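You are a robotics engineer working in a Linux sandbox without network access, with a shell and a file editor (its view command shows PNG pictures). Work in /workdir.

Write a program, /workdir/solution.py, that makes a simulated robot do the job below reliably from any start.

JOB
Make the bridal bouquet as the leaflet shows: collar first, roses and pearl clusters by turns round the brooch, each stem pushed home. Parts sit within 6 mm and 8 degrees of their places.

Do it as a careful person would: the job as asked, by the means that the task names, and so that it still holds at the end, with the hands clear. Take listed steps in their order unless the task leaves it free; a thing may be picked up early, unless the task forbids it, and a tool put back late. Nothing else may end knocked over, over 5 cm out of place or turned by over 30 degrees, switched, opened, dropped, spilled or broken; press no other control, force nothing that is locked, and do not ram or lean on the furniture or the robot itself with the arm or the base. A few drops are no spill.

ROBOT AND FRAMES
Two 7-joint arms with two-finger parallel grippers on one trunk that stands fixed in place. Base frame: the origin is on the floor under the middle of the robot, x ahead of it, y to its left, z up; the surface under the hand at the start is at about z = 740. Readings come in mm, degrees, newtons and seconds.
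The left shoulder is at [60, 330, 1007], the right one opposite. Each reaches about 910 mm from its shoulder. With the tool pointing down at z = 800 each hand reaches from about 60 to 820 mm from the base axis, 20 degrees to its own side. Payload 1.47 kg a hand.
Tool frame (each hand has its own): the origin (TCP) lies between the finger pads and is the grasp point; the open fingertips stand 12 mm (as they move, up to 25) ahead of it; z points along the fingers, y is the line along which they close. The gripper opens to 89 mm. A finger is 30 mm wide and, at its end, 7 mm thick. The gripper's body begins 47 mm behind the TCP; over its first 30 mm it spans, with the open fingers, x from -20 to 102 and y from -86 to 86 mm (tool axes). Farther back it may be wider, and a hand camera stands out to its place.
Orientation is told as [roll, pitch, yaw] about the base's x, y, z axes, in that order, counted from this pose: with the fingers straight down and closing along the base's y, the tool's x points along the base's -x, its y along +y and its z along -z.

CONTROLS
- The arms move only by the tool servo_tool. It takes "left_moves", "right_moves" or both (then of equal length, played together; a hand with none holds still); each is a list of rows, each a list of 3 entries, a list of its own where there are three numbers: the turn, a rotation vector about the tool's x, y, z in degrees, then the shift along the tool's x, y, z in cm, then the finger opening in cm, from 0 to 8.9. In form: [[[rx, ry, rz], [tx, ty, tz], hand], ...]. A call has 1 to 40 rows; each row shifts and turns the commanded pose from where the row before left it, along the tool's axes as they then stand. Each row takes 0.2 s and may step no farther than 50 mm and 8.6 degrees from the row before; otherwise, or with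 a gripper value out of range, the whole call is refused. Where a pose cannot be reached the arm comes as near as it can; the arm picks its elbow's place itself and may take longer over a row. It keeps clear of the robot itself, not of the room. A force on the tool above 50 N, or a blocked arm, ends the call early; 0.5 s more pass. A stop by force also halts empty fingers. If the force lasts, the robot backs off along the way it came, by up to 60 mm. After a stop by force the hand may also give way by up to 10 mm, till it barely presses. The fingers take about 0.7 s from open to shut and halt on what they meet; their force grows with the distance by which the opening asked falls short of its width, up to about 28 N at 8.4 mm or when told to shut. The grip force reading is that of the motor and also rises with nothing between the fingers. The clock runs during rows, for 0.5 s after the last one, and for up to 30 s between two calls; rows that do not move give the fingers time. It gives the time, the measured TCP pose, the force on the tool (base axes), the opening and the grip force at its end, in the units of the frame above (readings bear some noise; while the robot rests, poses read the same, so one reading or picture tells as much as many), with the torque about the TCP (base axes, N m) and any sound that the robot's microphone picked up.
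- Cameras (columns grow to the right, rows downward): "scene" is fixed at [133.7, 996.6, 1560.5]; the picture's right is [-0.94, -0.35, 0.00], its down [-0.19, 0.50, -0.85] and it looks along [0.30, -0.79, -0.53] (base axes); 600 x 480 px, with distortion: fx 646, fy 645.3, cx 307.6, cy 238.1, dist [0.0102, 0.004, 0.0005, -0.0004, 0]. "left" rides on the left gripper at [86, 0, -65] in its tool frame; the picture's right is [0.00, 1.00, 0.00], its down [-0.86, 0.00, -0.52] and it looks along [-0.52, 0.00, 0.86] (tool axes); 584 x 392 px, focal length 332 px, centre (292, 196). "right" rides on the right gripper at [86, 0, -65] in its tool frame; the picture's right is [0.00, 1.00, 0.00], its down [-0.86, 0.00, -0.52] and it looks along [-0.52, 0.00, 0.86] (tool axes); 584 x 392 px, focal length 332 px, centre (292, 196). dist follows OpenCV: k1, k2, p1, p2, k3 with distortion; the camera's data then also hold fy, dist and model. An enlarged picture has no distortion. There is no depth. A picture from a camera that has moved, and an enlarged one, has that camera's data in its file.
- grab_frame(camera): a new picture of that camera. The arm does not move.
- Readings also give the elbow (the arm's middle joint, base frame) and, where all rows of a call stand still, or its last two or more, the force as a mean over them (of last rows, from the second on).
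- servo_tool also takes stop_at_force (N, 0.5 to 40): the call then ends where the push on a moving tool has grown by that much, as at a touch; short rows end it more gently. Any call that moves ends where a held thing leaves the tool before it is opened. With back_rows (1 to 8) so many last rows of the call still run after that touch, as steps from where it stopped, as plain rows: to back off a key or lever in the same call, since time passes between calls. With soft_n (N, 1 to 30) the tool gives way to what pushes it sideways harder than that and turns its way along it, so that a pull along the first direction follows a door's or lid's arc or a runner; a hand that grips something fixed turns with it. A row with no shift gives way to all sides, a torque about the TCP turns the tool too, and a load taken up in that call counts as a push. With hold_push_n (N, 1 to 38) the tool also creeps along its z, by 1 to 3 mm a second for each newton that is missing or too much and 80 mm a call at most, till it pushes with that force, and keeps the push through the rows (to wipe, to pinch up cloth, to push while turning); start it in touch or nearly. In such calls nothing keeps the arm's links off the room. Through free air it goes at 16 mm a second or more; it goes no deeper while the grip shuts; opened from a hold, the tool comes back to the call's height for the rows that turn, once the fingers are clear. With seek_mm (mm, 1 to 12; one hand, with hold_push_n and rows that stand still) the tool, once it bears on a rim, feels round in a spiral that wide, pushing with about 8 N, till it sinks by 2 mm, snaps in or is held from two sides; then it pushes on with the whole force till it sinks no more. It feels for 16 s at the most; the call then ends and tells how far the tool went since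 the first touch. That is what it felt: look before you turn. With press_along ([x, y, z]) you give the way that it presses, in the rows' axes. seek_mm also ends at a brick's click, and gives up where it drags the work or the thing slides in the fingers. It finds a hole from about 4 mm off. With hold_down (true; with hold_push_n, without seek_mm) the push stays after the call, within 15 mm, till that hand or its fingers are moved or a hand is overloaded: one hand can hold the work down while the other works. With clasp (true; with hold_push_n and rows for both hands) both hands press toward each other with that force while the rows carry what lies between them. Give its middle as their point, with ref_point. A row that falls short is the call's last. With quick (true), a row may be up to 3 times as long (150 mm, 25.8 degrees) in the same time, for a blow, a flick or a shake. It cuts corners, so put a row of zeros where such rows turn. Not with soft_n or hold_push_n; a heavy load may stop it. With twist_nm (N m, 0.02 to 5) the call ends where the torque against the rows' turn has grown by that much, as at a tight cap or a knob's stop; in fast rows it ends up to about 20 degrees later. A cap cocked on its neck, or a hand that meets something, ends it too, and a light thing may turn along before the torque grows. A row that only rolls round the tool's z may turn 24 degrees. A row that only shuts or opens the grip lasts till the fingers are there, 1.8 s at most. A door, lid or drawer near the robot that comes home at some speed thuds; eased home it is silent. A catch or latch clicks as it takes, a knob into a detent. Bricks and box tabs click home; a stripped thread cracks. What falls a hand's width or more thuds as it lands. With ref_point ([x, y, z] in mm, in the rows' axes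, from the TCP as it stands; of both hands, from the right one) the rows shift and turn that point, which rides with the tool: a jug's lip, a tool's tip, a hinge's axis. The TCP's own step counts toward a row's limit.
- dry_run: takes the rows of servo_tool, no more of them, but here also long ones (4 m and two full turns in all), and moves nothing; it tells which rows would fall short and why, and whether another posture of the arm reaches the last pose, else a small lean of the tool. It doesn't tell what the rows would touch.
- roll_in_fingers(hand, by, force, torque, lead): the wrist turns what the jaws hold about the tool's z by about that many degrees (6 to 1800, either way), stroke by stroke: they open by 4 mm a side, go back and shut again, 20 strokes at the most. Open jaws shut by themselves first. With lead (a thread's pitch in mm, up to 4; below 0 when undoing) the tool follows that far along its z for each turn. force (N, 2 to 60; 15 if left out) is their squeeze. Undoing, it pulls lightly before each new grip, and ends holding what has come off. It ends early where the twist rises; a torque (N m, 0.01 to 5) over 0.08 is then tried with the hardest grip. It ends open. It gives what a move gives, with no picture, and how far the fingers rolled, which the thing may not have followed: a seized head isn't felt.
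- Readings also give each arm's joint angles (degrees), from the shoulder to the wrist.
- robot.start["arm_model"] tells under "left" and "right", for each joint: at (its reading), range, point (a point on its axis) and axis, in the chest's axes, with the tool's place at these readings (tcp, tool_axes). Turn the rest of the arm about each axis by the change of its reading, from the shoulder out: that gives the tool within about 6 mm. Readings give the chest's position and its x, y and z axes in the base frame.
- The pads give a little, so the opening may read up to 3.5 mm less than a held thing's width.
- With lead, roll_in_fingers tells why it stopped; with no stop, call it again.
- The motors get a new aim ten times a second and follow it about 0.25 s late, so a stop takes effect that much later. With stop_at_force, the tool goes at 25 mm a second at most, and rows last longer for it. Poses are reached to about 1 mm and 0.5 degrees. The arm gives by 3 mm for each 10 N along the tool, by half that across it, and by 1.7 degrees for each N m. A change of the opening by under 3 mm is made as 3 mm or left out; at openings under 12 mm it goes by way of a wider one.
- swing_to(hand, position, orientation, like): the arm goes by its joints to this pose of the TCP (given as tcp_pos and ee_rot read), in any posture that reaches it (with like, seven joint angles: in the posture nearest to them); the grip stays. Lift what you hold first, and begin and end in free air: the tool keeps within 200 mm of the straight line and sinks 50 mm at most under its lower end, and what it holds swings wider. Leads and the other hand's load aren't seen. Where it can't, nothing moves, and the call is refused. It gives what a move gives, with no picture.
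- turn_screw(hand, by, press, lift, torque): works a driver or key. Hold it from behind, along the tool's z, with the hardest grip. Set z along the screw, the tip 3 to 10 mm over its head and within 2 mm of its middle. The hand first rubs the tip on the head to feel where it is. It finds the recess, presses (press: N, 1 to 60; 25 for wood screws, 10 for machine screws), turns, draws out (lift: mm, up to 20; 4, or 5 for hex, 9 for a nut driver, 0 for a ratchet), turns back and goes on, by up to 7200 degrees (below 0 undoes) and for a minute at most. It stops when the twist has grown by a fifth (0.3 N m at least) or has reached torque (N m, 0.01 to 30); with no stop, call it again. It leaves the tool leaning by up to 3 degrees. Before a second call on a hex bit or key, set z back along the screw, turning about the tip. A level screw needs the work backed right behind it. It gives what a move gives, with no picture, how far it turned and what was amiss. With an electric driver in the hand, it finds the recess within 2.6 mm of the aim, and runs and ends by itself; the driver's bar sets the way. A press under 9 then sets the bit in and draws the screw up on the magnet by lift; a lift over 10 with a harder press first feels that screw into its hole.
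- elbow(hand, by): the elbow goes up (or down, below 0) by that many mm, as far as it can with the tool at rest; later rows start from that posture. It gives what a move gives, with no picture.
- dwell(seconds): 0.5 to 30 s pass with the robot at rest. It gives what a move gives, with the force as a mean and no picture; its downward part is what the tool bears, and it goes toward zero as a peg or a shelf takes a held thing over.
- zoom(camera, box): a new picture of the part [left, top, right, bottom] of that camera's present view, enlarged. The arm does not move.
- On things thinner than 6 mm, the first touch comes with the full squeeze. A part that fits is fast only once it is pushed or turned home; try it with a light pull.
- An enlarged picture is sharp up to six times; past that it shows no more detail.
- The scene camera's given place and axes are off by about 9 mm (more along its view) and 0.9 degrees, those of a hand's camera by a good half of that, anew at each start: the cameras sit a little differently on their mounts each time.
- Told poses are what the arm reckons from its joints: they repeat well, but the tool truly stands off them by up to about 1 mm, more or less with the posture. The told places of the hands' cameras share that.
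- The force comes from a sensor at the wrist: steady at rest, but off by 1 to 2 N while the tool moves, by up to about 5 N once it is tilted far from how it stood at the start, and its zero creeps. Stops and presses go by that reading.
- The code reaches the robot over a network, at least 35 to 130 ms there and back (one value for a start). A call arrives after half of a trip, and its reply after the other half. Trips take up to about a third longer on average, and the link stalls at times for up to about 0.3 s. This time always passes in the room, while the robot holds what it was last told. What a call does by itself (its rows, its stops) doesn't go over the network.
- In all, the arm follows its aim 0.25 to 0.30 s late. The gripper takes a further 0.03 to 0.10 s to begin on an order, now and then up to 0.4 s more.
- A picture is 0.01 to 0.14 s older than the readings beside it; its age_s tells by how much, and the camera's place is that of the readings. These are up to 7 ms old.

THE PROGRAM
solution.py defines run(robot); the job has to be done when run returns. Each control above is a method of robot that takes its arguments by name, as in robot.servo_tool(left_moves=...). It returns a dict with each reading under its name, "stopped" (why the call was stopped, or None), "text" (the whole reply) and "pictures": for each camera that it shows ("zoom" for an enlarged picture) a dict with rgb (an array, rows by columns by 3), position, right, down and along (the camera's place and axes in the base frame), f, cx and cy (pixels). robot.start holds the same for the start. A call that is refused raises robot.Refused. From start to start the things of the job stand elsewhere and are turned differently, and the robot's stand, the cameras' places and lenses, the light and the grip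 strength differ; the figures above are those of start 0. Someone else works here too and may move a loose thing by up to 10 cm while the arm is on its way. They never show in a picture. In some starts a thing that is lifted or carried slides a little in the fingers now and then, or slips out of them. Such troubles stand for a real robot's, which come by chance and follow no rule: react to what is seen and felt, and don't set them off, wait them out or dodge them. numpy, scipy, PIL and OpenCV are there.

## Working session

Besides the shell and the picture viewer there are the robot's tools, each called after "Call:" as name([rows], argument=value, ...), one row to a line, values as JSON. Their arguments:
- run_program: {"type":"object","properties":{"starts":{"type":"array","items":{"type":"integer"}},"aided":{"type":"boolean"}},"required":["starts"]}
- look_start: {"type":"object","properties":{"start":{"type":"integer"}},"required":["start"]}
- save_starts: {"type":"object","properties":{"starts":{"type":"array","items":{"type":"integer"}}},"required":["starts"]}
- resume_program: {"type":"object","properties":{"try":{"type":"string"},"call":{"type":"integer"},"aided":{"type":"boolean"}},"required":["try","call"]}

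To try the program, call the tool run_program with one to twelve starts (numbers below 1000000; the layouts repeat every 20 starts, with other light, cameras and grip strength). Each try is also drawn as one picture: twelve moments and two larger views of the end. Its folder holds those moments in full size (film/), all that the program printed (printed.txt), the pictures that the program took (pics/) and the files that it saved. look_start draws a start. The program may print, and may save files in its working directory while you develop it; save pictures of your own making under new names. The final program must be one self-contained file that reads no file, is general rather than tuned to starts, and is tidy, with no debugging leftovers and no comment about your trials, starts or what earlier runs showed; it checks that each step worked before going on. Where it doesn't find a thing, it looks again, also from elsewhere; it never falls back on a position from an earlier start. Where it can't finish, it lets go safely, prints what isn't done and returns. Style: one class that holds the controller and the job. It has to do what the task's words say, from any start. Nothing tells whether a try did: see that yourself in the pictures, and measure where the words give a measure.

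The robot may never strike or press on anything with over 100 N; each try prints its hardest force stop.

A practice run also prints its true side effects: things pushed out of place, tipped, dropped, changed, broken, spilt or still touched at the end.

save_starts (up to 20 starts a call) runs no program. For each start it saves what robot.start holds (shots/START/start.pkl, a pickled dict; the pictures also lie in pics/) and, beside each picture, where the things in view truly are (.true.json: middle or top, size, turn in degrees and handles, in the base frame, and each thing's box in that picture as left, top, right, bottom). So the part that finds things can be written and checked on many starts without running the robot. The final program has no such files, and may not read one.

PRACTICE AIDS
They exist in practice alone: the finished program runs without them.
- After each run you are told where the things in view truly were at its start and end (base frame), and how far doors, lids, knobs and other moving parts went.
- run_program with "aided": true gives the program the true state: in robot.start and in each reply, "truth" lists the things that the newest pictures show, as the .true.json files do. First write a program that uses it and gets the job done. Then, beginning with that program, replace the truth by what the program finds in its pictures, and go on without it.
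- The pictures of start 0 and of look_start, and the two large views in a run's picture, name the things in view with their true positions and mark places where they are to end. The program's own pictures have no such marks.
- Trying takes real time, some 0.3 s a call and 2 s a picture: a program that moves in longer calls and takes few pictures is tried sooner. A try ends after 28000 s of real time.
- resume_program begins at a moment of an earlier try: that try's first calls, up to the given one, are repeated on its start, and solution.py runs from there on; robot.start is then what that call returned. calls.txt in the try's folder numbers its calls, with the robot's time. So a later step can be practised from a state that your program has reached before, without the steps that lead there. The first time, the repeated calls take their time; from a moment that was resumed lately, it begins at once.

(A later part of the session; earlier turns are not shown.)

View /workdir/pics/m.png

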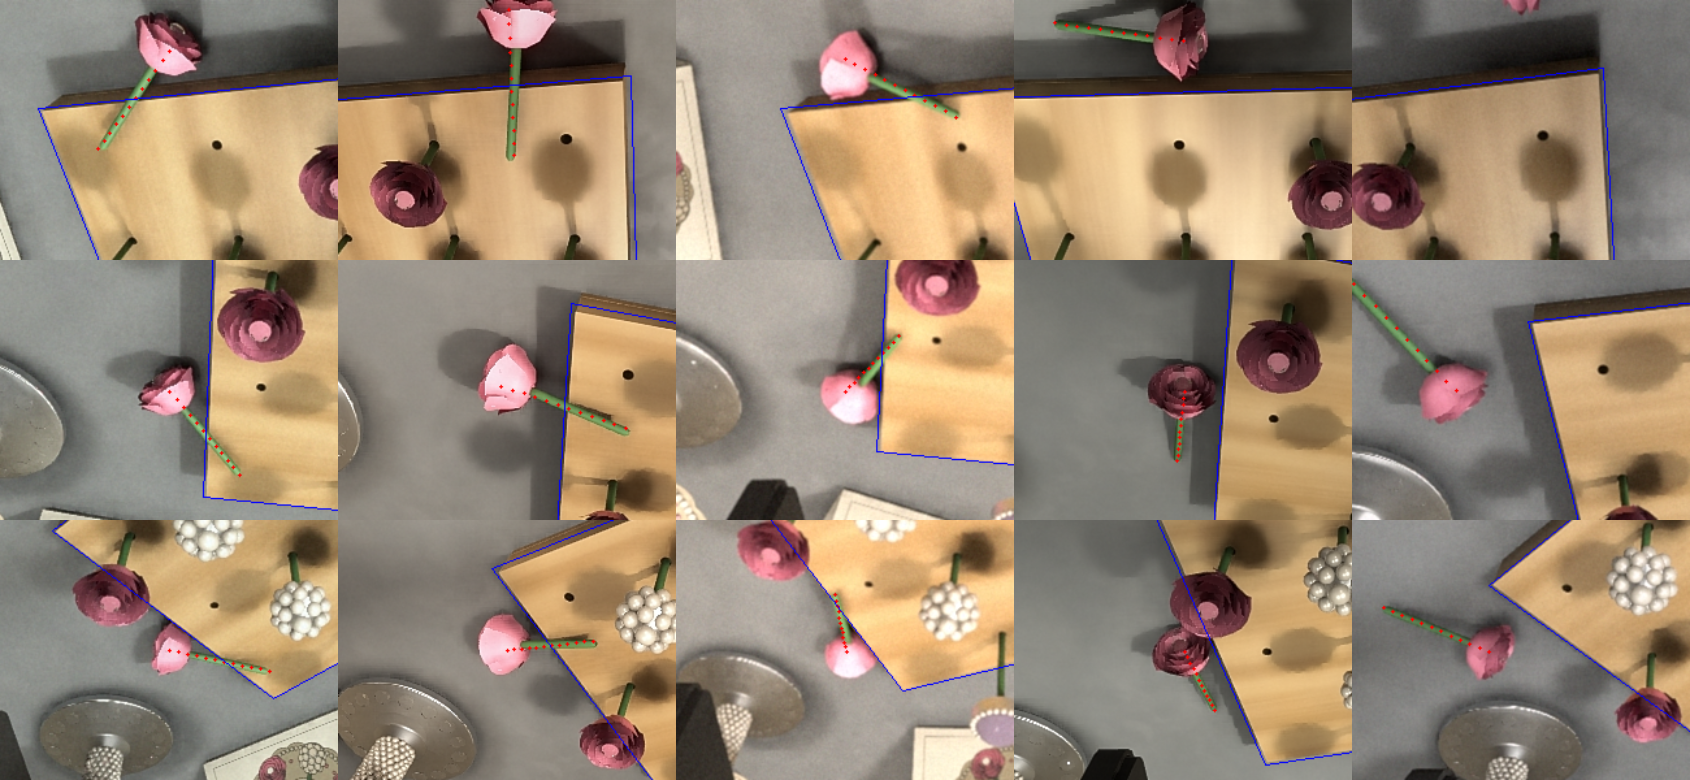

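```bash
cd /workdir && cat build.sh && wc -l src/*.py && cat src/a_head.py src/b_geom.py
```

```text
#!/bin/bash
cd /workdir
if [ "$1" = final ]; then cat src/[a-h]_*.py | grep -v '#D$' | cat -s > /tmp/s.py; else cat src/[a-h]_*.py > solution.py; fi
python3 -m pyflakes solution.py 2>/dev/null || python3 -m py_compile solution.py
   54 src/a_head.py
  179 src/b_geom.py
   73 src/c_vision.py
   92 src/d_collar.py
   90 src/e_holder.py
  196 src/f_stems.py
  241 src/g_ctl.py
  443 src/h_job.py
 1368 total
"""Makes the bridal bouquet in the leaflet's order: collar, three roses, three pearl clusters, brooch.

The right hand does the work and finds things with its own camera. The left hand stands aside;
its camera gives a second view of each held stem. Lengths are in mm, angles in degrees.
"""
from collections import Counter
from itertools import product
from types import SimpleNamespace as Record

import cv2
import numpy as np
from scipy.ndimage import map_coordinates
from scipy.optimize import least_squares, minimize
from scipy.spatial.transform import Rotation

UP = np.array([0.0, 0.0, 1.0])
TOOL_DOWN = np.diag([-1.0, 1.0, -1.0])
WIDE_OPEN = 89.0
SPINS = 24
# Along this way of the tool frame the camera sees past whatever the hand holds.
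SIGHT_PAST_LOAD = np.array([-0.19, 0.5, 1.0])
TABLE_Z = 740.0
WORK_MIDDLE = np.array([480.0, -150.0, TABLE_Z])
INSPECTION_PLACE = np.array([470.0, -20.0, 960.0])

# The holder is located by the point where its sockets' axes meet.
HOLDER_HEIGHT = 83.3
HOLDER_FOOT_RADIUS = 55.0
LEDGE_RADIUS, LEDGE_RISE = 31.25, 5.0
SOCKET_TILT, SOCKET_MOUTH, SOCKET_DEPTH = 36.0, 35.0, 20.0
DROOP = 3.0
MOUTH_RADII = (6.33, 4.93)
MIDDLE_SOCKET = 6
LEAST_SOCKETS_SCORE = 0.25

# The collar is located by the middle of its ring of red beads.
BEAD_COUNT, BEAD_RING, BEAD_SIZE = 28, 50.0, 3.6
BEAD_RISE = 13.0
SEATED_COLLAR = (LEDGE_RISE + BEAD_RISE) * UP
COLLAR_RADIUS, HUB_WIDTH = 68.0, 60.0

STAND_HEIGHT = 26.0
STAND_HOLE_DEPTH = 20.0
STEM_WIDTH = 4.7
LEAST_STEM_SCORE = 0.3
# For each kind of stem: from its tip to the middle of its head, the head's radius, and how far
# the stem may point towards one finger when the head is gripped.
KINDS = {
    "rose": Record(length=73.0, radius=19.0, skew=12),
    "pearl cluster": Record(length=72.0, radius=17.0, skew=36),
    "brooch": Record(length=97.0, radius=18.0, skew=0),
}
ORDER = ["rose"] * 3 + ["pearl cluster"] * 3 + ["brooch"]
TRIES_PER_PART = 8


# ---------------------------------------------------------------- geometry

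def unit(v):
    v = np.asarray(v, float)
    return v / np.linalg.norm(v, axis=-1, keepdims=True)


def norm(v):
    return np.linalg.norm(v, axis=-1)


def ramp(values, low, high):
    return np.clip((values - low) / (high - low), 0, 1)


def angle_between(a, b):
    return np.degrees(np.arccos(np.clip(np.sum(unit(a) * unit(b), axis=-1), -1, 1)))


def direction(heading, tilt):
    """Unit vector that leans from straight up by tilt, towards heading."""
    heading, tilt = np.broadcast_arrays(np.radians(heading), np.radians(tilt))
    return np.stack([np.cos(heading) * np.sin(tilt), np.sin(heading) * np.sin(tilt), np.cos(tilt)], -1)


def turn(rotation_vector):
    return Rotation.from_rotvec(rotation_vector, degrees=True).as_matrix()


def orientation(roll, pitch, yaw):
    return Rotation.from_euler("xyz", [roll, pitch, yaw], degrees=True).as_matrix() @ TOOL_DOWN


def frame_along(axis):
    """A rotation whose z is the given axis."""
    side = unit(np.cross(axis, [1.0, 0, 0] if abs(axis[0]) < 0.9 else [0, 1.0, 0]))
    return np.column_stack([np.cross(side, axis), side, axis])


def orientations_aiming(tool_vector, world_vector):
    """The tool orientations that put a vector of the tool along a vector of the room, spun evenly about it."""
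    spins = turn(np.arange(SPINS)[:, None] * 360 / SPINS * UP)
    return frame_along(unit(world_vector)) @ spins @ frame_along(unit(tool_vector)).T


def circle(centre, axis, radius, count, phase=0.0):
    return centre + radius * direction(phase + np.arange(count) * 360 / count, 90) @ frame_along(axis).T


def grid(centre, reach, step):
    """Rows of points that cover a level square round a point."""
    steps = np.arange(-round(reach / step), round(reach / step) + 1) * step
    return centre + np.stack(np.meshgrid(steps, steps, [0.0]), -1).reshape(-1, 3)


def segment_distance(points, a, b):
    span = b - a
    share = np.clip((points - a) @ span / max(span @ span, 1e-9), 0, 1)
    return norm(points - a - share[..., None] * span)


def cylinder_distance(points, centre, axis, radius, half_height):
    along = (points - centre) @ axis
    out = norm(points - centre - along[..., None] * axis) - radius
    over = np.abs(along) - half_height
    return np.hypot(np.maximum(out, 0), np.maximum(over, 0)) + np.minimum(np.maximum(out, over), 0)


def box_distance(points, centre, axes, half_size):
    out = np.abs((points - centre) @ axes) - half_size
    return norm(np.maximum(out, 0)) + np.minimum(out.max(-1), 0)


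def fingertip_reach(opening):
    """How far the fingertips stand ahead of the TCP; they swing forward as they close."""
    return np.interp(opening, [0, 20, 37, 60, 75, 89], [24.5, 25, 24.2, 21, 17, 12])


def hand_balls(opening):
    """The hand as balls (x, y, z, radius) in the tool frame."""
    tip, pad = fingertip_reach(opening), opening / 2
    finger = [(x, pad + 3.5, tip - back, 3.5) for x in (-11.5, -4, 4, 11.5) for back in (3.5, 9)]
    finger += [(x, pad + 7, tip - back, 7.5) for x in (-8, 8) for back in (18, 27, 36)]
    finger += [(0, pad + 4, tip - 46, 14), (0, 38 + 0.35 * opening, tip - 60, 11),
               (0, 45 + 0.37 * opening, tip - 75, 12)]
    half = finger + [(0, y, z, r) for y in (11, 33) for z, r in ((-67, 23), (-92, 26))] + [(0, 16, -125, 36)]
    middle = [(0, 0, -170, 45), (0, 0, -220, 50), (-46, 0, -100, 24), (86, 0, -70, 21), (58, 0, -95, 11)]
    return np.vstack([half, np.array(half) * [1, -1, 1, 1], middle])


def part_balls(part):
    """A stem, or the held collar, as balls."""
    if part.kind == "collar":
        rims = [circle(part.centre - drop * part.axis, part.axis, radius, 16) for radius, drop in ((60, 0), (24, 6))]
        return np.column_stack([np.vstack(rims), np.full(32, 8.0)])
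    shaft = [np.append(part.tip + along * part.axis, 3.0) for along in np.arange(3, KINDS[part.kind].length, 9)]
    return np.array(shaft + [np.append(part.head, KINDS[part.kind].radius)])


def make_stem(kind, tip, axis, sunk=0.0):
    """A stem's axis runs from its tip to its head; sunk is how deep it stands in a hole."""
    return Record(kind=kind, tip=tip, axis=axis, head=tip + KINDS[kind].length * axis, sunk=sunk)


def poses_for(pairs):
    """For pairs of a stem in the tool frame and one in the room: the tool poses that make the two the same."""
    positions, orientations = [], []
    for held, stem in pairs:
        orientations.append(orientations_aiming(held.axis, stem.axis))
        positions.append(stem.tip - orientations[-1] @ held.tip)
    return np.concatenate(positions), np.concatenate(orientations)


def possible_grips(kind):
    """Ways to hold a stem by its head, as stems in the tool frame, and how little each is liked.

    The stem may be pitched towards the camera's side or away from it, and skewed towards a finger.
    """
    size, grips, cost = KINDS[kind], [], []
    for pitch, skew, ahead in product(range(-108, 109, 12), range(-size.skew, size.skew + 1, 12), (11.0, 16.0)):
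        if abs(pitch) < 50 or abs(skew) < 20:
            axis = -turn([0, pitch, 0]) @ turn([-skew, 0, 0]) @ UP
            grips.append(make_stem(kind, ahead * UP - size.length * axis, axis))
            cost.append(((pitch - 12) / 90) ** 2 + 0.3 * min(-pitch / 12, 2) * (pitch < 0) + abs(skew) / 40 + (ahead - 11) / 10)
    return grips, np.array(cost)


# ---------------------------------------------------------------- the arms' joints

def read_arm(start, hand):
    model = start["arm_model"][hand]
    chest, origin = np.array(start["chest axes"]).T, np.array(start["chest position"])
    return Record(at=np.array(model["at"]), points=np.array(model["point"]) @ chest.T + origin,
                  axes=unit(np.array(model["axis"]) @ chest.T), tcp=chest @ model["tcp"] + origin,
                  tool=Rotation.from_matrix(chest @ np.array(model["tool_axes"]).T).as_matrix())


def forward(arm, joints):
    """For rows of joint angles: the TCP, the tool's axes, and each joint's point and axis."""
    count = len(joints)
    rotation, shift = np.tile(np.eye(3), (count, 1, 1)), np.zeros((count, 3))
    points, axes = np.empty((count, 7, 3)), np.empty((count, 7, 3))
    change = np.radians(joints - arm.at)[..., None, None]
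    for j in range(7):
        points[:, j], axes[:, j] = rotation @ arm.points[j] + shift, rotation @ arm.axes[j]
        cross = np.cross(np.eye(3), arm.axes[j])
        rotation = rotation @ (np.eye(3) + np.sin(change[:, j]) * cross + (1 - np.cos(change[:, j])) * (cross @ cross))
        shift = points[:, j] - rotation @ arm.points[j]
    return rotation @ arm.tcp + shift, rotation @ arm.tool, points, axes


def inverse(arm, positions, orientations):
    """Joint angles with the elbow up for rows of poses, and by how much each pose is missed."""
    free, scale = [0, 1, 3, 4, 5], 300.0
    wrist = positions - 250 * orientations[:, :, 2] - arm.points[0]
    joints = np.tile([0.0, 0, 0, 100, 0, 80, 0], (len(positions), 1))
    joints[:, 0] = np.degrees(np.arctan2(wrist[:, 1], wrist[:, 0])) * arm.axes[0][2]
    for _ in range(14):
        tcp, tool, points, axes = forward(arm, joints)
        miss = np.hstack([(positions - tcp) / scale, orientations[:, :, 2] - tool[:, :, 2]])
        slopes = np.concatenate([np.cross(axes, tcp[:, None] - points) / scale,
                                 np.cross(axes, tool[:, None, :, 2])], 2)[:, free]
        step = np.linalg.solve(slopes @ slopes.transpose(0, 2, 1) + 1e-3 * np.eye(5), slopes @ miss[..., None])[..., 0]
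        joints[:, free] += np.degrees(step / np.maximum(1, np.abs(step).max(1, keepdims=True) / 0.4))
    now, wanted = tool[:, :, 0], orientations[:, :, 0]
    joints[:, 6] = np.degrees(np.arctan2(np.sum(np.cross(now, wanted) * axes[:, 6], 1), np.sum(now * wanted, 1)))
    return joints, norm(miss) * scale


def posture_cost(joints, miss):
    """Zero for an easy posture, one near a limit of a joint, infinite where it is out of reach."""
    easy_low = np.array([-90, -35, -1, 60, -70, 35, -135])
    easy_high = np.array([110, 50, 1, 140, 70, 125, 135])
    hard_low = np.array([-130, -70, -2, 35, -115, 8, -171])
    hard_high = np.array([150, 85, 2, 163, 115, 160, 171])
    strain = np.maximum((easy_low - joints) / (easy_low - hard_low), (joints - easy_high) / (hard_high - easy_high))
    return np.where((miss < 1.5) & (strain.max(1) < 1), np.sum(np.maximum(strain, 0) ** 2, 1), np.inf)
```

```bash
cd /workdir && cat src/g_ctl.py
```

```text
# ---------------------------------------------------------------- the robot at work

class Setback(Exception):
    """A step did not work; it can be tried again after a new look."""


class Florist:
    """Drives the robot and does the job."""

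    def __init__(self, robot):
        self.robot = robot
        self.reading = robot.start
        self.arms = {hand: read_arm(robot.start, hand) for hand in ("left", "right")}
        self.cameras = {hand: self.read_camera(hand) for hand in ("left", "right")}
        self.left_shift = None
        self.aim = self.pose()
        self.opening = WIDE_OPEN
        self.holder = None
        self.collar = None
        self.collar_on = False
        self.stand = None
        self.loose = []
        self.placed = {}
        self.held = None
        self.picked_at = None
        self.setbacks = Counter()
        self.chance = np.random.default_rng(0)
        self.dump = [] #D

    # ------------------------------------------------------------ moving

    def pose(self, hand="right"):
        return np.array(self.reading[hand + "_tcp_pos"], float), orientation(*self.reading[hand + "_ee_rot"])

    def width(self):
        return self.reading["right_gripper_width"]

    def rows_through(self, poses, step, swing):
        position, axes = self.aim
        rows = []
        for target, target_axes in poses:
            shift = target - position
            rotation = Rotation.from_matrix(axes.T @ target_axes).as_rotvec(degrees=True)
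            count = int(max(1, np.ceil(norm(shift) / step), np.ceil(norm(rotation) / swing)))
            for _ in range(count):
                rows.append([(rotation / count).tolist(), (axes.T @ shift / count / 10).tolist(), self.opening / 10])
                axes = axes @ turn(rotation / count)
            position = target
        return rows

    def move(self, poses, step=40.0, rest=0, **guard):
        """Goes through the poses in straight lines. Returns False if a guard ended the move."""
        rows = self.rows_through(poses + poses[-1:] * rest, step, 8.0)
        for first in range(0, len(rows), 40):
            self.reading = self.robot.servo_tool(right_moves=rows[first:first + 40], **guard)
            stopped = self.reading["stopped"]
            if stopped or "out of reach" in self.reading["text"]:
                self.aim = self.pose()
                if guard and stopped and "force" in stopped:
                    return False
                raise Setback(stopped or "a pose was out of reach")
        self.aim = poses[-1]
        return True

    def shift(self, offset, step=20.0, **options):
        return self.move([(self.aim[0] + offset, self.aim[1])], step, **options)

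    def settle_at(self, position, axes):
        """Goes to a nearby pose and takes out what the readings show to be left over."""
        for _ in range(3):
            reached, reached_axes = self.pose()
            if norm(position - reached) < 0.4 and np.abs(axes - reached_axes).max() < 0.005:
                break
            self.move([(self.aim[0] + position - reached, axes @ reached_axes.T @ self.aim[1])], 10.0, rest=1)

    def press(self, way, force):
        """Pushes what is held along a way of the room, giving way to the sides."""
        self.move([self.aim], rest=4, hold_push_n=force, soft_n=3.0, press_along=(way @ self.aim[1]).tolist())
        self.aim = self.pose()

    def set_fingers(self, opening):
        self.opening = float(min(opening, WIDE_OPEN))
        self.move([self.aim])

    def raise_elbow(self):
        """The arm lets its elbow drift aside on long moves, while the plans are made with it up."""
        if abs(np.prod(np.sin(np.radians(self.reading["right_joint angles"][1:3])))) > 0.18:
            self.reading = self.robot.elbow(hand="right", by=200.0)

    def park_left_hand(self):
        """Sets the left hand aside, with its camera looking level across the table."""
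        self.reading = self.robot.swing_to(hand="left", position=[440.0, 460.0, 1060.0], orientation=[0.0, -55.0, -90.0],
                                           like=[-42.0, 6.0, 0.0, 100.0, 42.0, 116.0, 50.0])

    # ------------------------------------------------------------ keeping clear

    def room_distance(self, points, ignore=None):
        """How far each point is from the nearest thing that the robot knows of."""
        height = points[..., 2] - TABLE_Z
        distances, back = [height], []
        for stem in self.loose + list(self.placed.values()):
            back.append(stem.head[0] + 20)
            if stem is not ignore:
                distances.append(norm(points - stem.head) - KINDS[stem.kind].radius - 1)
                distances.append(segment_distance(points, stem.tip, stem.head) - 3)
        if self.stand:
            distances.append(box_distance(points, self.stand.centre, self.stand.axes, self.stand.half_size))
            back.append(self.stand.centre[0] + np.abs(self.stand.axes[0]) @ self.stand.half_size)
        if self.collar is not None and self.collar is not ignore:
            distances.append(cylinder_distance(points, self.collar[:3] - 2 * UP, collar_axis(self.collar), COLLAR_RADIUS, 11))
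        if self.holder:
            for radius, low, high in ((HOLDER_FOOT_RADIUS, -HOLDER_HEIGHT, -72), (18, -72, 0), (32, -4, 12), (24, 12, SOCKET_MOUTH)):
                distances.append(cylinder_distance(points, self.holder.centre + (low + high) / 2 * UP, UP, radius, (high - low) / 2))
            # The leaflet leans back somewhere behind the work; all of that space is left alone.
            slope = 0.9 * (max(back + [self.holder.centre[0] + HOLDER_FOOT_RADIUS]) + 15 + 0.5 * height - points[..., 0])
            distances.append(np.max([slope, height - 270, self.holder.centre[1] - 150 - points[..., 1]], 0))
        return np.min(distances, 0)

    def robot_distance(self, points):
        """How far each point is from the left arm and from the right arm's own base."""
        tcp, _, joints, _ = forward(self.arms["left"], np.array([self.reading["left_joint angles"]]))
        chain = [joints[0, 0] - 270 * UP, *joints[0, [0, 2, 3, 4, 6]], tcp[0]]
        shoulder = self.arms["right"].points[0]
        links = list(zip(chain, chain[1:])) + [(shoulder - 270 * UP, shoulder)]
        return np.min([segment_distance(points, a, b) for a, b in links], 0) - 95

    def clearance(self, positions, orientations, opening=None, ignore=None):
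        """For rows of poses: the least gap between the hand and anything else.

        Without an opening it is the hand as it is now, with what it holds.
        """
        balls = hand_balls(opening or max(self.width(), self.opening))
        if self.held and not opening:
            balls = np.vstack([balls, part_balls(self.held)])
        points = positions[:, None] + balls[:, :3] @ orientations.transpose(0, 2, 1)
        large = balls[:, 3] > 20
        return np.minimum((self.room_distance(points, ignore) - balls[:, 3]).min(1),
                          (self.robot_distance(points[:, large]) - balls[large, 3]).min(1))

    def working_cost(self, positions, orientations, openings, ignore, clear_by):
        """For rows of poses at which the fingers work: how strained they are, and how tight, also on the way in."""
        cost = posture_cost(*inverse(self.arms["right"], positions, orientations))
        rows = np.isfinite(cost)
        positions, orientations = positions[rows], orientations[rows]
        gaps = [self.clearance(positions, orientations, opening, ignore) for opening in openings]
        gaps += [self.clearance(positions + share * clear_by[rows], orientations, max(openings), ignore) for share in (0.4, 1)]
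        gap = np.min(gaps, 0)
        cost[rows] += np.where(gap > 0.5, 2.5 * np.exp(-gap / 4), np.inf)
        return cost

    def route_to(self, position, axes):
        """A way to the pose over the top of things, turning as the joints would; None if there is none."""
        start, start_axes = self.aim
        ends, ends_axes = np.array([start, position]), np.array([start_axes, axes])
        joints, _ = inverse(self.arms["right"], ends, ends_axes)
        joints[0, 6] += 360 * np.round((self.reading["right_joint angles"][6] - joints[0, 6]) / 360)
        count = int(max(np.abs(joints[1] - joints[0]).max() / 6.5, norm(position - start) / 35)) + 1
        shares = np.arange(count + 1)[:, None] / count
        turning = forward(self.arms["right"], joints[0] + shares * (joints[1] - joints[0]))[1]
        turning[0], turning[-1] = start_axes, axes
        wanted = min(20.0, self.clearance(ends, ends_axes).min() - 3)
        for level in ends[:, 2].min() + np.array([0, 30, 60, 100, 150, 200, 260]):
            raised = np.column_stack([ends[:, :2], np.maximum(ends[:, 2], level)])
            across = raised[0] + shares * (raised[1] - raised[0])
            uprights = np.linspace(ends, raised, 6).reshape(-1, 3)
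            if (self.clearance(across, turning).min() > max(wanted, 15.0)
                    and self.clearance(uprights, np.tile(ends_axes, (6, 1, 1))).min() > wanted):
                way = list(zip(across, turning))
                way = way[:1] + way if level > start[2] else way[1:]
                return way + [way[-1], (position, axes)] if level > position[2] else way
        return None

    def in_reach(self, poses):
        thinned = poses[::-int(np.ceil(len(poses) / 38))][::-1]
        return "fall short" not in self.robot.dry_run(right_moves=self.rows_through(thinned, 1e4, 1e4))["text"]

    def visit(self, positions, orientations, cost=0.0, onward=None):
        """Goes to the best of the poses offered and tells which it was.

        onward holds, for each of them, a position that has to be in reach from there as well.
        """
        self.raise_elbow()
        joints, miss = inverse(self.arms["right"], positions, orientations)
        now = np.array(self.reading["right_joint angles"])
        gap = self.clearance(positions, orientations)
        cost = (cost + posture_cost(joints, miss) + np.abs(joints - now)[:, 4:].sum(1) / 400
                + np.where(gap > 1, np.maximum(25 - gap, 0) / 50, np.inf))
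        # After a setback the same step is tried in another way.
        cost += 0.3 * self.setbacks[len(self.parts_left())] * self.chance.random(len(cost))
        for index in np.argsort(cost)[:20]:
            way = np.isfinite(cost[index]) and self.route_to(positions[index], orientations[index])
            if way and self.in_reach(way + ([] if onward is None else [(onward[index], orientations[index])])):
                self.move(way, rest=1)
                return index
        raise Setback("no way leads to the pose that is needed")

    # ------------------------------------------------------------ looking

    def read_camera(self, hand):
        """A hand's camera in its tool frame, with the correction of its mount that is found later."""
        shot = self.reading["pictures"][hand]
        return Record(**vars(in_tool_frame(read_view(shot), *self.pose(hand))), gains=colour_gains(shot["rgb"]), fix=np.zeros(6))

    def picture(self, hand="right", target=None, field=None):
        """A picture from a hand's camera, enlarged to be field mm high at the target if that is given."""
        camera, (position, axes) = self.cameras[hand], self.pose(hand)
        if field is None:
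            shot = self.robot.grab_frame(camera=hand)["pictures"][hand]
        else:
            whole, target = corrected(camera, camera.fix), (target - position) @ axes
            size = np.array(camera.rgb.shape[1::-1])
            half = size / 2 * np.clip(field * pixels_per_mm(whole, target) / size[1], 1 / 6, 0.98)
            middle = np.clip(project(whole, target), half, size - half)
            box = np.round([*(middle - half), *(middle + half)]).astype(int).tolist()
            shot = self.robot.zoom(camera=hand, box=box)["pictures"]["zoom"]
        view = Record(**{**vars(read_view(shot)), "position": position + axes @ camera.position, "gains": camera.gains})
        self.dump.append(Record(time=self.reading["time_s"], hand=hand, view=corrected(view, camera.fix), pose=self.pose(), held=self.held, holder=self.holder, placed=dict(self.placed), loose=list(self.loose), stand=self.stand, by=[f.name for f in __import__("traceback").extract_stack()[-5:-1]], field=field)) #D
        return corrected(view, camera.fix)

    def look_at(self, target, heading, tilt, distance, field=None):
        """A picture of the target, looking towards about that heading (None for any) and so far from straight down."""
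        camera = self.cameras["right"]
        sight = SIGHT_PAST_LOAD if self.held else camera.axes[:, 2]
        asides = (0, -20, 20, -45, 45) if heading is not None else range(0, 360, 30) if tilt else (0,)
        positions, orientations, cost = [], [], []
        for aside, (steeper, farther) in product(asides, ((0, 0), (10, 0), (-10, 0), (0, 60), (25, 80), (-25, 30))):
            bearing = (heading or 0) + aside
            line = -direction(bearing + 180, tilt - steeper)
            options = orientations_aiming(sight, line)
            options = options[options[:, 2, 2] < -0.5]
            positions.append(target - (distance + farther) * line - options @ camera.position)
            orientations.append(options)
            if heading is None:
                askew = 2 + 2 * options[:, 2, 2]
            else:
                askew = abs(aside) / 40 + 1 + unit(options[:, :, 0] * [1, 1, 0]) @ direction(bearing, 90)
            cost.append(askew + abs(steeper) / 15 + farther / 100)
        self.visit(np.vstack(positions), np.vstack(orientations), np.concatenate(cost))
        return self.picture("right", target, field)
```

```bash
cd /workdir && cat src/h_job.py
```

```text
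    def overviews(self, expected):
        """Pictures from afar, each with the place it is aimed at: first the expected place, then all round it."""
        spacing = 100 if self.held and self.held.kind == "collar" else 200
        for forward_step, side_step in ((0, 0), (0, -1), (0, 1), (0.6, 0), (-0.6, 0), (0.6, -1), (0.6, 1), (-0.6, -1), (-0.6, 1)):
            place = expected + spacing * np.array([forward_step, side_step, 0])
            try:
                yield self.look_at(place, None, 15, 360), place
            except Setback:
                if not self.grip_holds():
                    raise

    # ------------------------------------------------------------ the holder

    def take_holder(self, view, near, reach):
        """Fits the holder in a close picture and keeps the result if it is good."""
        before = self.holder or Record(centre=near, yaw=0.0)
        holder = find_sockets(view, near, reach, before.yaw + np.arange(-30, 30, 3.0))
        self.log("holder", holder.centre, holder.yaw, holder.score, holder.centre - before.centre) #D
        if holder.score < LEAST_SOCKETS_SCORE:
            return False
        self.holder = holder
        if self.collar_on:
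            self.collar = np.append(holder.centre + SEATED_COLLAR, np.zeros(3))
        self.placed = {socket: seated_stem(holder, socket, stem.kind, DROOP) for socket, stem in self.placed.items()}
        return True

    def search_holder(self):
        expected = self.holder.centre if self.holder else WORK_MIDDLE + HOLDER_HEIGHT * UP
        for view, place in self.overviews(expected):
            if self.collar_on:
                guesses = [ring - SEATED_COLLAR for ring in cream_rings(view, place + SEATED_COLLAR, 200)]
            else:
                guesses = holder_bodies(view, place, 200)
            for guess in guesses:
                if self.take_holder(self.picture("right", guess + 30 * UP, 90), guess, 14):
                    return
        raise Setback("the holder is nowhere to be seen")

    def locate_holder(self):
        """Finds the holder to within a millimetre from close by."""
        for _ in range(2):
            if self.holder:
                tilt, distance = (28, 160) if self.held and not self.collar_on else (0, 220)
                if self.take_holder(self.look_at(self.holder.centre + 30 * UP, None, tilt, distance, 70), self.holder.centre, 10):
                    return
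            self.search_holder()
        raise Setback("the holder could not be made out from close by")

    # ------------------------------------------------------------ gripping

    def grip_holds(self):
        """Tells whether the hand still has what it took, if anything; what it has lost has to be found again."""
        if self.held and self.width() < 0.7 * self.held.width:
            self.log("LOST", self.held.kind, self.width()) #D
            self.held, self.loose = None, []
            return False
        return True

    def close_on(self, position, axes, held, width):
        """Goes in from where the open hand waits, and grips something of about that width."""
        start = self.aim
        arrived = self.move([(position, axes)], 5.0, stop_at_force=7.0)
        if arrived:
            opening = self.opening
            self.set_fingers(0.0)
            self.log("gripped", held.kind, self.width(), self.reading["right_wrist_force"]) #D
            if abs(self.width() - width) < 7:
                self.held, self.picked_at = Record(**vars(held), width=self.width()), (position, axes)
                return
            self.set_fingers(opening)
        self.move([start], 20.0)
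        raise Setback(f"the {held.kind} was not where the fingers went for it")

    def let_go(self, spare):
        """Opens the fingers by so much and draws them back along their length."""
        self.set_fingers(self.width() + spare)
        self.held = None
        self.shift(-50 * self.aim[1][:, 2], 15.0)

    def set_down(self):
        """Sets the collar back where it was taken from, or lays a stem on a clear piece of the table."""
        if self.held.kind == "collar":
            positions, orientations = (part[None] for part in self.picked_at)
        else:
            spots = grid(WORK_MIDDLE + 20 * UP, 300, 30)
            spots = spots[np.abs(spots[:, 0] - WORK_MIDDLE[0]) < 70]
            crowding = np.sum(20 - self.room_distance(spots[:, None] + grid(np.zeros(3), 100, 20)), 1)
            spot = spots[np.argmin(crowding + 0.1 * norm(spots - WORK_MIDDLE))]
            axes = direction(np.arange(0, 360, 45), 62)
            positions, orientations = poses_for([(self.held, make_stem(self.held.kind, spot - 36 * axis, axis)) for axis in axes])
        self.visit(positions + 45 * UP, orientations, 2 * orientations[:, 2, 2], positions)
        self.shift(-52 * UP, 4.0, stop_at_force=2.5)
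        self.let_go(14.0)
        self.loose = []

    # ------------------------------------------------------------ the collar

    def search_collar(self):
        expected = WORK_MIDDLE + [0, -250, 0] if self.collar is None else self.collar[:3]
        for view, place in self.overviews(np.append(expected[:2], TABLE_Z + BEAD_RISE + 8)):
            for guess in cream_rings(view, place, 240):
                found = find_collar(self.picture("right", guess, 170), guess, 30)
                if found:
                    self.collar = np.append(found.pose[:3], np.zeros(3))
                    return
        raise Setback("the collar is nowhere to be seen")

    def study_collar(self):
        """Looks at the collar from four sides, which gives both its pose and the error of the camera's mount."""
        sightings = []
        for heading, tilt in ((-50, 35), (-130, -12), (150, 35), (90, -5)):
            view = self.look_at(self.collar[:3], heading, tilt, 225, 190)
            found = find_collar(view, self.collar[:3], 30)
            if not found:
                raise Setback("the collar is no longer where it was")
            sightings.append((view, found.pixels))
        fix, collar, misfit = calibrate(sightings, self.collar)
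        self.log("calibration", fix, collar, misfit) #D
        if misfit > 0.6:
            raise Setback("the collar moved while it was being measured")
        self.cameras["right"].fix += fix
        self.collar = collar

    def pick_collar(self):
        """Grips the collar by its hub, along its own axis."""
        self.set_fingers(HUB_WIDTH + 22)
        axis = collar_axis(self.collar)
        orientations = orientations_aiming(-UP, axis)
        grips = np.tile(self.collar[:3] + 19 * axis, (len(orientations), 1))
        axes = orientations[self.visit(grips + 55 * axis, orientations, 2 * np.abs(orientations[:, 2, 1]), grips)]
        self.settle_at(grips[0] + 55 * axis, axes)
        found = find_collar(self.picture(), self.collar[:3], 9, enough=9)
        if not found or norm(found.pose[:3] - self.collar[:3]) > 6:
            raise Setback("the collar is no longer where it was")
        self.log("collar before grip", found.pose - self.collar, len(found.pixels)) #D
        self.close_on(self.aim[0] - 55 * axis, self.aim[1], Record(kind="collar", centre=19 * UP, axis=-UP), HUB_WIDTH)
        self.collar = None
        self.shift(50 * UP, 12.0)

    def measure_held_collar(self):
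        """Finds how the collar sits in the hand, which has to hold it about level."""
        position, axes = self.pose()
        found = find_collar(self.picture(), position + axes @ self.held.centre, 12, enough=9)
        if not found:
            raise Setback("the held collar could not be made out")
        self.held.centre, self.held.axis = (found.pose[:3] - position) @ axes, collar_axis(found.pose) @ axes
        self.log("held collar", self.held.centre, self.held.axis, len(found.pixels)) #D

    def seat_collar(self):
        """Lowers the held collar over the sockets onto the holder's ledge."""
        rise = 50.0
        seat = self.holder.centre + SEATED_COLLAR
        orientations = orientations_aiming(self.held.axis, UP)
        seats = seat - orientations @ self.held.centre
        self.visit(seats + rise * UP, orientations, onward=seats)
        self.measure_held_collar()
        axes = self.pose()[1]
        axes = turn(np.degrees(np.cross(axes @ self.held.axis, UP))) @ axes
        seated = seat - axes @ self.held.centre
        self.settle_at(seated + rise * UP, axes)
        start = self.aim
        touched = not self.shift(-(rise + 7) * UP, 3.0, stop_at_force=6.0)
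        self.log("collar touch", touched, self.pose()[0] - seated, self.reading["right_wrist_force"]) #D
        if touched and self.pose()[0][2] - seated[2] < 27:
            self.press(-UP, 10.0)
        self.log("collar pressed", self.pose()[0] - seated, self.reading["right_wrist_force"]) #D
        if not touched or abs(self.pose()[0][2] - seated[2]) > 4:
            self.move([start], 10.0)
            raise Setback("the collar did not come down on its ledge")
        self.let_go(16.0)

    def check_collar(self):
        self.collar_on = True
        self.locate_holder()
        seat = self.holder.centre + SEATED_COLLAR
        found = find_collar(self.picture("right", seat, 170), seat, 9, tilt=4.0)
        self.log("collar check", found and found.pose - np.append(seat, [0, 0, 0])) #D
        if not found or norm(found.pose[:3] - seat) > 5 or angle_between(collar_axis(found.pose), UP) > 7:
            self.collar_on = False
            raise Setback("the collar does not sit on the holder")
        # The beads tell the holder's height, as the arm reckons it, better than the sockets do.
        self.holder.centre[2] += found.pose[2] - seat[2]

    def fit_collar(self):
        if not self.held:
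            self.set_fingers(WIDE_OPEN)
            self.search_holder()
            self.search_collar()
            self.study_collar()
            self.pick_collar()
        self.locate_holder()
        self.seat_collar()
        self.check_collar()

    # ------------------------------------------------------------ the stems

    def stems_around(self, place, distance, field):
        """Looks at a place from three sides and adds the stems there to those that are known."""
        views = [self.look_at(place, heading, 40, distance, field) for heading in (60, 15, -30)]
        stand = find_stand(views, np.append(self.stand.centre[:2], TABLE_Z + STAND_HEIGHT), 170)
        if stand and norm(stand.centre[:2] - place[:2]) < 60:
            self.stand = stand
        found = find_stems(views, place, self.stand, self.loose + list(self.placed.values()))
        for stem in found: self.log("  stem", stem.kind, stem.head, stem.axis, stem.score) #D
        self.loose += found

    def survey(self, kind):
        """Finds the stand and the loose stems anew, and searches on till all of that kind are accounted for."""
        def missing():
            return sum(stem.kind == kind for stem in self.loose + list(self.placed.values())) < ORDER.count(kind)

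        self.set_fingers(WIDE_OPEN)
        expected = self.stand.centre if self.stand else WORK_MIDDLE + [0, 230, 0]
        for view, place in self.overviews(np.append(expected[:2], TABLE_Z + STAND_HEIGHT)):
            self.stand = find_stand([view], place, 300)
            if self.stand:
                break
        else:
            raise Setback("the stand is nowhere to be seen")
        self.loose = []
        self.stems_around(self.stand.centre + 30 * UP, 370, 310)
        for y, x in product((0, 180, -180, 360, -360), (-90, 90)):
            if not missing():
                break
            try:
                self.stems_around(WORK_MIDDLE + [x, y, 20], 380, 330)
            except Setback:
                continue
        if not any(stem.kind == kind for stem in self.loose):
            raise Setback(f"no {kind} is to be seen")

    def free_sockets(self, kind):
        """The sockets that the next stem of this kind may go into: roses and pearl clusters take turns."""
        if kind == "brooch":
            return [MIDDLE_SOCKET]
        return [socket for socket in range(6) if socket not in self.placed
                and all((stem.kind == kind) == ((socket - other) % 2 == 0)
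                        for other, stem in self.placed.items() if other != MIDDLE_SOCKET)]

    def seating_options(self, grips):
        """For each way to hold a stem, a row of: tool positions and orientations that seat it, costs, sockets."""
        kind = grips[0].kind
        sockets = self.free_sockets(kind)
        positions, orientations = poses_for(product(grips, [seated_stem(self.holder, socket, kind) for socket in sockets]))
        sockets = np.tile(np.repeat(sockets, SPINS), len(grips))
        width = 2 * KINDS[kind].radius
        cost = np.full(len(positions), np.inf)
        upright = orientations[:, 2, 2] < -0.35
        cost[upright] = self.working_cost(positions[upright], orientations[upright], (width + 9,), None,
                                          -50 * orientations[upright, :, 2])
        return [part.reshape(len(grips), -1, *part.shape[1:]) for part in (positions, orientations, cost, sockets)]

    def pick_stem(self, kind):
        """Grips a stem by its head in a way that also lets the hand set it into a free socket."""
        size = KINDS[kind]
        grips, grip_cost = possible_grips(kind)
        grip_cost = grip_cost + self.seating_options(grips)[2].min(1)
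        stems = [stem for stem in self.loose if stem.kind == kind]
        for stem in sorted(stems, key=lambda stem: (stem.sunk, stem.head[1])):
            usable = np.nonzero(np.isfinite(grip_cost))[0]
            positions, orientations = poses_for([(grips[index], stem) for index in usable])
            chosen = np.repeat(usable, SPINS)
            upright = orientations[:, 2, 2] < -0.5
            positions, orientations, chosen = positions[upright], orientations[upright], chosen[upright]
            back = -50 * orientations[:, :, 2]
            cost = grip_cost[chosen] + self.working_cost(positions, orientations, (2 * size.radius, 2 * size.radius + 14), stem, back)
            self.log("pick options", kind, stem.head, np.isfinite(cost).sum(), cost.min()) #D
            if np.isfinite(cost).any():
                break
        else:
            raise Setback(f"no {kind} lies so that it can be gripped")
        self.set_fingers(2 * size.radius + 14)
        best = self.visit(positions + back, orientations, cost, positions)
        self.settle_at(positions[best] + back[best], orientations[best])
        self.log("grip", grips[chosen[best]].head, -grips[chosen[best]].axis, cost[best], self.reading["right_ee_rot"]) #D
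        view = with_signs(self.picture("right", stem.head - 20 * stem.axis, 130), stem.head)
        offsets = grid(np.zeros(3), 3, 0.5)
        scores = stem_scores([view], kind, stem.tip + offsets, stem.axis[None], stem.sunk) - 0.02 * norm(offsets)
        self.log("before grip", scores.max(), offsets[scores.argmax()]) #D
        # Unless the grip succeeds, all the loose stems have to be looked for again.
        others, self.loose = [other for other in self.loose if other is not stem], []
        if scores.max() < LEAST_STEM_SCORE:
            raise Setback(f"the {kind} is no longer where it was")
        self.close_on(self.aim[0] - back[best] + offsets[scores.argmax()], self.aim[1], grips[chosen[best]], 2 * size.radius)
        self.loose = others
        self.shift(40 * UP, 10.0)

    def shaft_picture(self, hand):
        """An enlarged picture of the held stem, with the camera's place given in the right tool's frame."""
        position, axes = self.pose()
        return in_tool_frame(self.picture(hand, position + axes @ (self.held.tip + 20 * self.held.axis), 110), position, axes)

    def measure_held_stem(self):
        """Shows the held stem to the left camera from as many sides as it takes to know where its tip is."""
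        held = self.held
        line = unit(self.pose("left")[0] + self.pose("left")[1] @ self.cameras["left"].position - INSPECTION_PLACE)
        side = unit(np.cross(np.cross(held.axis, [0, 1, 0]), held.axis))
        shift, shift_doubt = (np.zeros(3), 8.0) if self.left_shift is None else (self.left_shift, 0.3)
        own, others = [], []
        for spin, lean in ((0, 0), (180, 0), (180, 35), (180, -35), (50, 0), (0, 35), (0, -35)):
            orientations = orientations_aiming(turn(spin * held.axis) @ side, line)
            orientations = orientations[orientations[:, 2, 2] < -0.45]
            try:
                self.visit(INSPECTION_PLACE - orientations @ (held.tip + 15 * held.axis), orientations,
                           5 * orientations[:, :, 2] @ direction(0, lean))
            except Setback:
                if not self.grip_holds():
                    raise
                continue
            first = self.shaft_picture("right")
            self.shift(25 * line, 13.0, rest=1)
            mine = sight_shaft([first, self.shaft_picture("right")], held, 40.0)
            other = sight_shaft([self.shaft_picture("left")], held, 40.0)
            own += [mine] if mine else []
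            others += [(other, self.pose()[1])] if other else []
            fit = fit_held_stem(held, own, others, shift, shift_doubt)
            self.log("held stem", spin, len(own), len(others), fit.stem.tip, fit.stem.head, fit.shift, fit.misfit, fit.doubt) #D
            if fit.misfit > 2.5:
                self.left_shift = None
                raise Setback(f"the views of the held {held.kind} do not agree")
            if fit.doubt < 0.7:
                self.held, self.left_shift = Record(**vars(fit.stem), width=held.width), fit.shift
                return
        raise Setback(f"the held {held.kind} could not be made out")

    def approach_socket(self):
        """Brings the held stem before a free socket. Returns the socket and the tool's pose with the stem at home."""
        positions, orientations, cost, sockets = (part[0] for part in self.seating_options([self.held]))
        if not np.isfinite(cost).any():
            self.set_down()
            raise Setback("it cannot be set in as it is held")
        before = positions + (SOCKET_DEPTH + 30) * socket_axes(self.holder.yaw)[sockets]
        best = self.visit(before, orientations, cost, positions)
        self.log("socket", sockets[best], cost[best], self.reading["right_ee_rot"], self.reading["right_joint angles"]) #D
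        position, axes = self.pose()
        balls = np.vstack([hand_balls(self.width()), part_balls(self.held)])
        balls = [np.append(position + axes @ ball[:3], ball[3]) for ball in balls if ball[2] > -30]
        balls = np.vstack(balls + [part_balls(stem) for stem in self.placed.values()])
        offset, score = mouths_offset(self.picture("right", self.holder.centre + 30 * UP, 70), self.holder, balls)
        self.log("mouths", offset, score) #D
        if score < LEAST_SOCKETS_SCORE:
            known = self.holder
            self.locate_holder()
            offset = self.holder.centre - known.centre
            if norm(offset) > 3 or abs(self.holder.yaw - known.yaw) > 2:
                raise Setback("the holder was moved")
            self.visit(before[[best]], orientations[[best]])
        return int(sockets[best]), positions[best] + offset, orientations[best]

    def seat_stem(self):
        """Sets the held stem into a free socket and pushes it home."""
        held, gap = self.held, 15.0
        socket, home, axes = self.approach_socket()
        outward = socket_axes(self.holder.yaw)[socket]
        first = self.shaft_picture("right")
        self.settle_at(home + (SOCKET_DEPTH + gap) * outward, axes)
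        sighting = sight_shaft([first, self.shaft_picture("right")], held, 7.0)
        self.log("slide check", sighting and sighting_misses(sighting, held)) #D
        if not self.grip_holds() or sighting and norm(sighting_misses(sighting, held)[::2]) > 2.0:
            raise Setback(f"the {held.kind} slid in the fingers")

        def short_by():
            return (self.pose()[0] - home) @ outward

        start = self.aim
        touched = not self.shift(-(gap + SOCKET_DEPTH + 10) * outward, 2.5, stop_at_force=5.0)
        self.log("stem touch", touched, short_by(), self.reading["right_wrist_force"]) #D
        if touched and short_by() < SOCKET_DEPTH - 1:
            self.press(-outward, 12.0)
        self.log("stem pressed", short_by(), self.pose()[0] - home, self.reading["right_wrist_force"]) #D
        if not touched or not -9 < short_by() < 3:
            self.left_shift = None
            self.move([start], 10.0)
            raise Setback(f"the {held.kind} did not go home in its socket")
        self.placed[socket] = seated_stem(self.holder, socket, held.kind, DROOP)
        self.let_go(9.0)

    def check_bouquet(self):
        """Looks which stems are in their sockets: from above, and from the sides too if that leaves a doubt."""
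        def seen_in(socket, kind, views):
            stem = seated_stem(self.holder, socket, kind, DROOP)
            tips = stem.tip + np.outer(np.arange(-4.0, 5), stem.axis)
            return stem_scores(views, kind, tips, stem.axis[None], stem.sunk).max()

        self.set_fingers(WIDE_OPEN)
        if MIDDLE_SOCKET not in self.placed:
            self.locate_holder()
        middle = self.holder.centre + 60 * UP
        unseen = dict(self.placed)
        for heading, tilt in ((None, 0), (60, 35), (-60, 35), (0, 35)):
            if unseen and (tilt or MIDDLE_SOCKET not in self.placed):
                view = with_signs(self.look_at(middle, heading, tilt, 220 - 30, 190), middle)
                self.log("  check", tilt, {socket: round(float(seen_in(socket, stem.kind, [view])), 2) for socket, stem in self.placed.items()}) #D
                unseen = {socket: stem for socket, stem in unseen.items() if seen_in(socket, stem.kind, [view]) < LEAST_STEM_SCORE}
        for socket in unseen:
            del self.placed[socket]
            self.loose = []
        if unseen:
            raise Setback("a stem is not in its socket")

    def set_stem(self, kind):
        if not self.held:
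            if not any(stem.kind == kind for stem in self.loose):
                self.survey(kind)
            self.pick_stem(kind)
        self.measure_held_stem()
        self.seat_stem()
        self.check_bouquet()

    # ------------------------------------------------------------ the job

    def parts_left(self):
        parts = ([] if self.collar_on else ["collar"]) + ORDER
        for stem in self.placed.values():
            parts.remove(stem.kind)
        return parts

    def make_bouquet(self):
        self.park_left_hand()
        while self.parts_left() and self.setbacks[len(self.parts_left())] < TRIES_PER_PART:
            part = self.held.kind if self.held else self.parts_left()[0]
            try:
                if part == "collar":
                    self.fit_collar()
                else:
                    self.set_stem(part)
            except (Setback, self.robot.Refused) as setback:
                self.setbacks[len(self.parts_left())] += 1
                print(f"Setback with the {part}: {setback}.")
                self.log("SETBACK", part, setback) #D
                self.grip_holds()
        if self.held:
            self.set_down()
        __import__("pickle").dump(self.dump, open("dump.pkl", "wb")) #D
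        print("Not done: " + ", ".join(self.parts_left()) + "." if self.parts_left() else "The bouquet is made.")

    def log(self, *things): #D
        print(f"{self.reading['time_s']:.0f}", *[np.round(thing, 2).tolist() if isinstance(thing, (np.ndarray, float)) else thing for thing in things], file=open("log.txt", "a")) #D


def run(robot):
    Florist(robot).make_bouquet()
```

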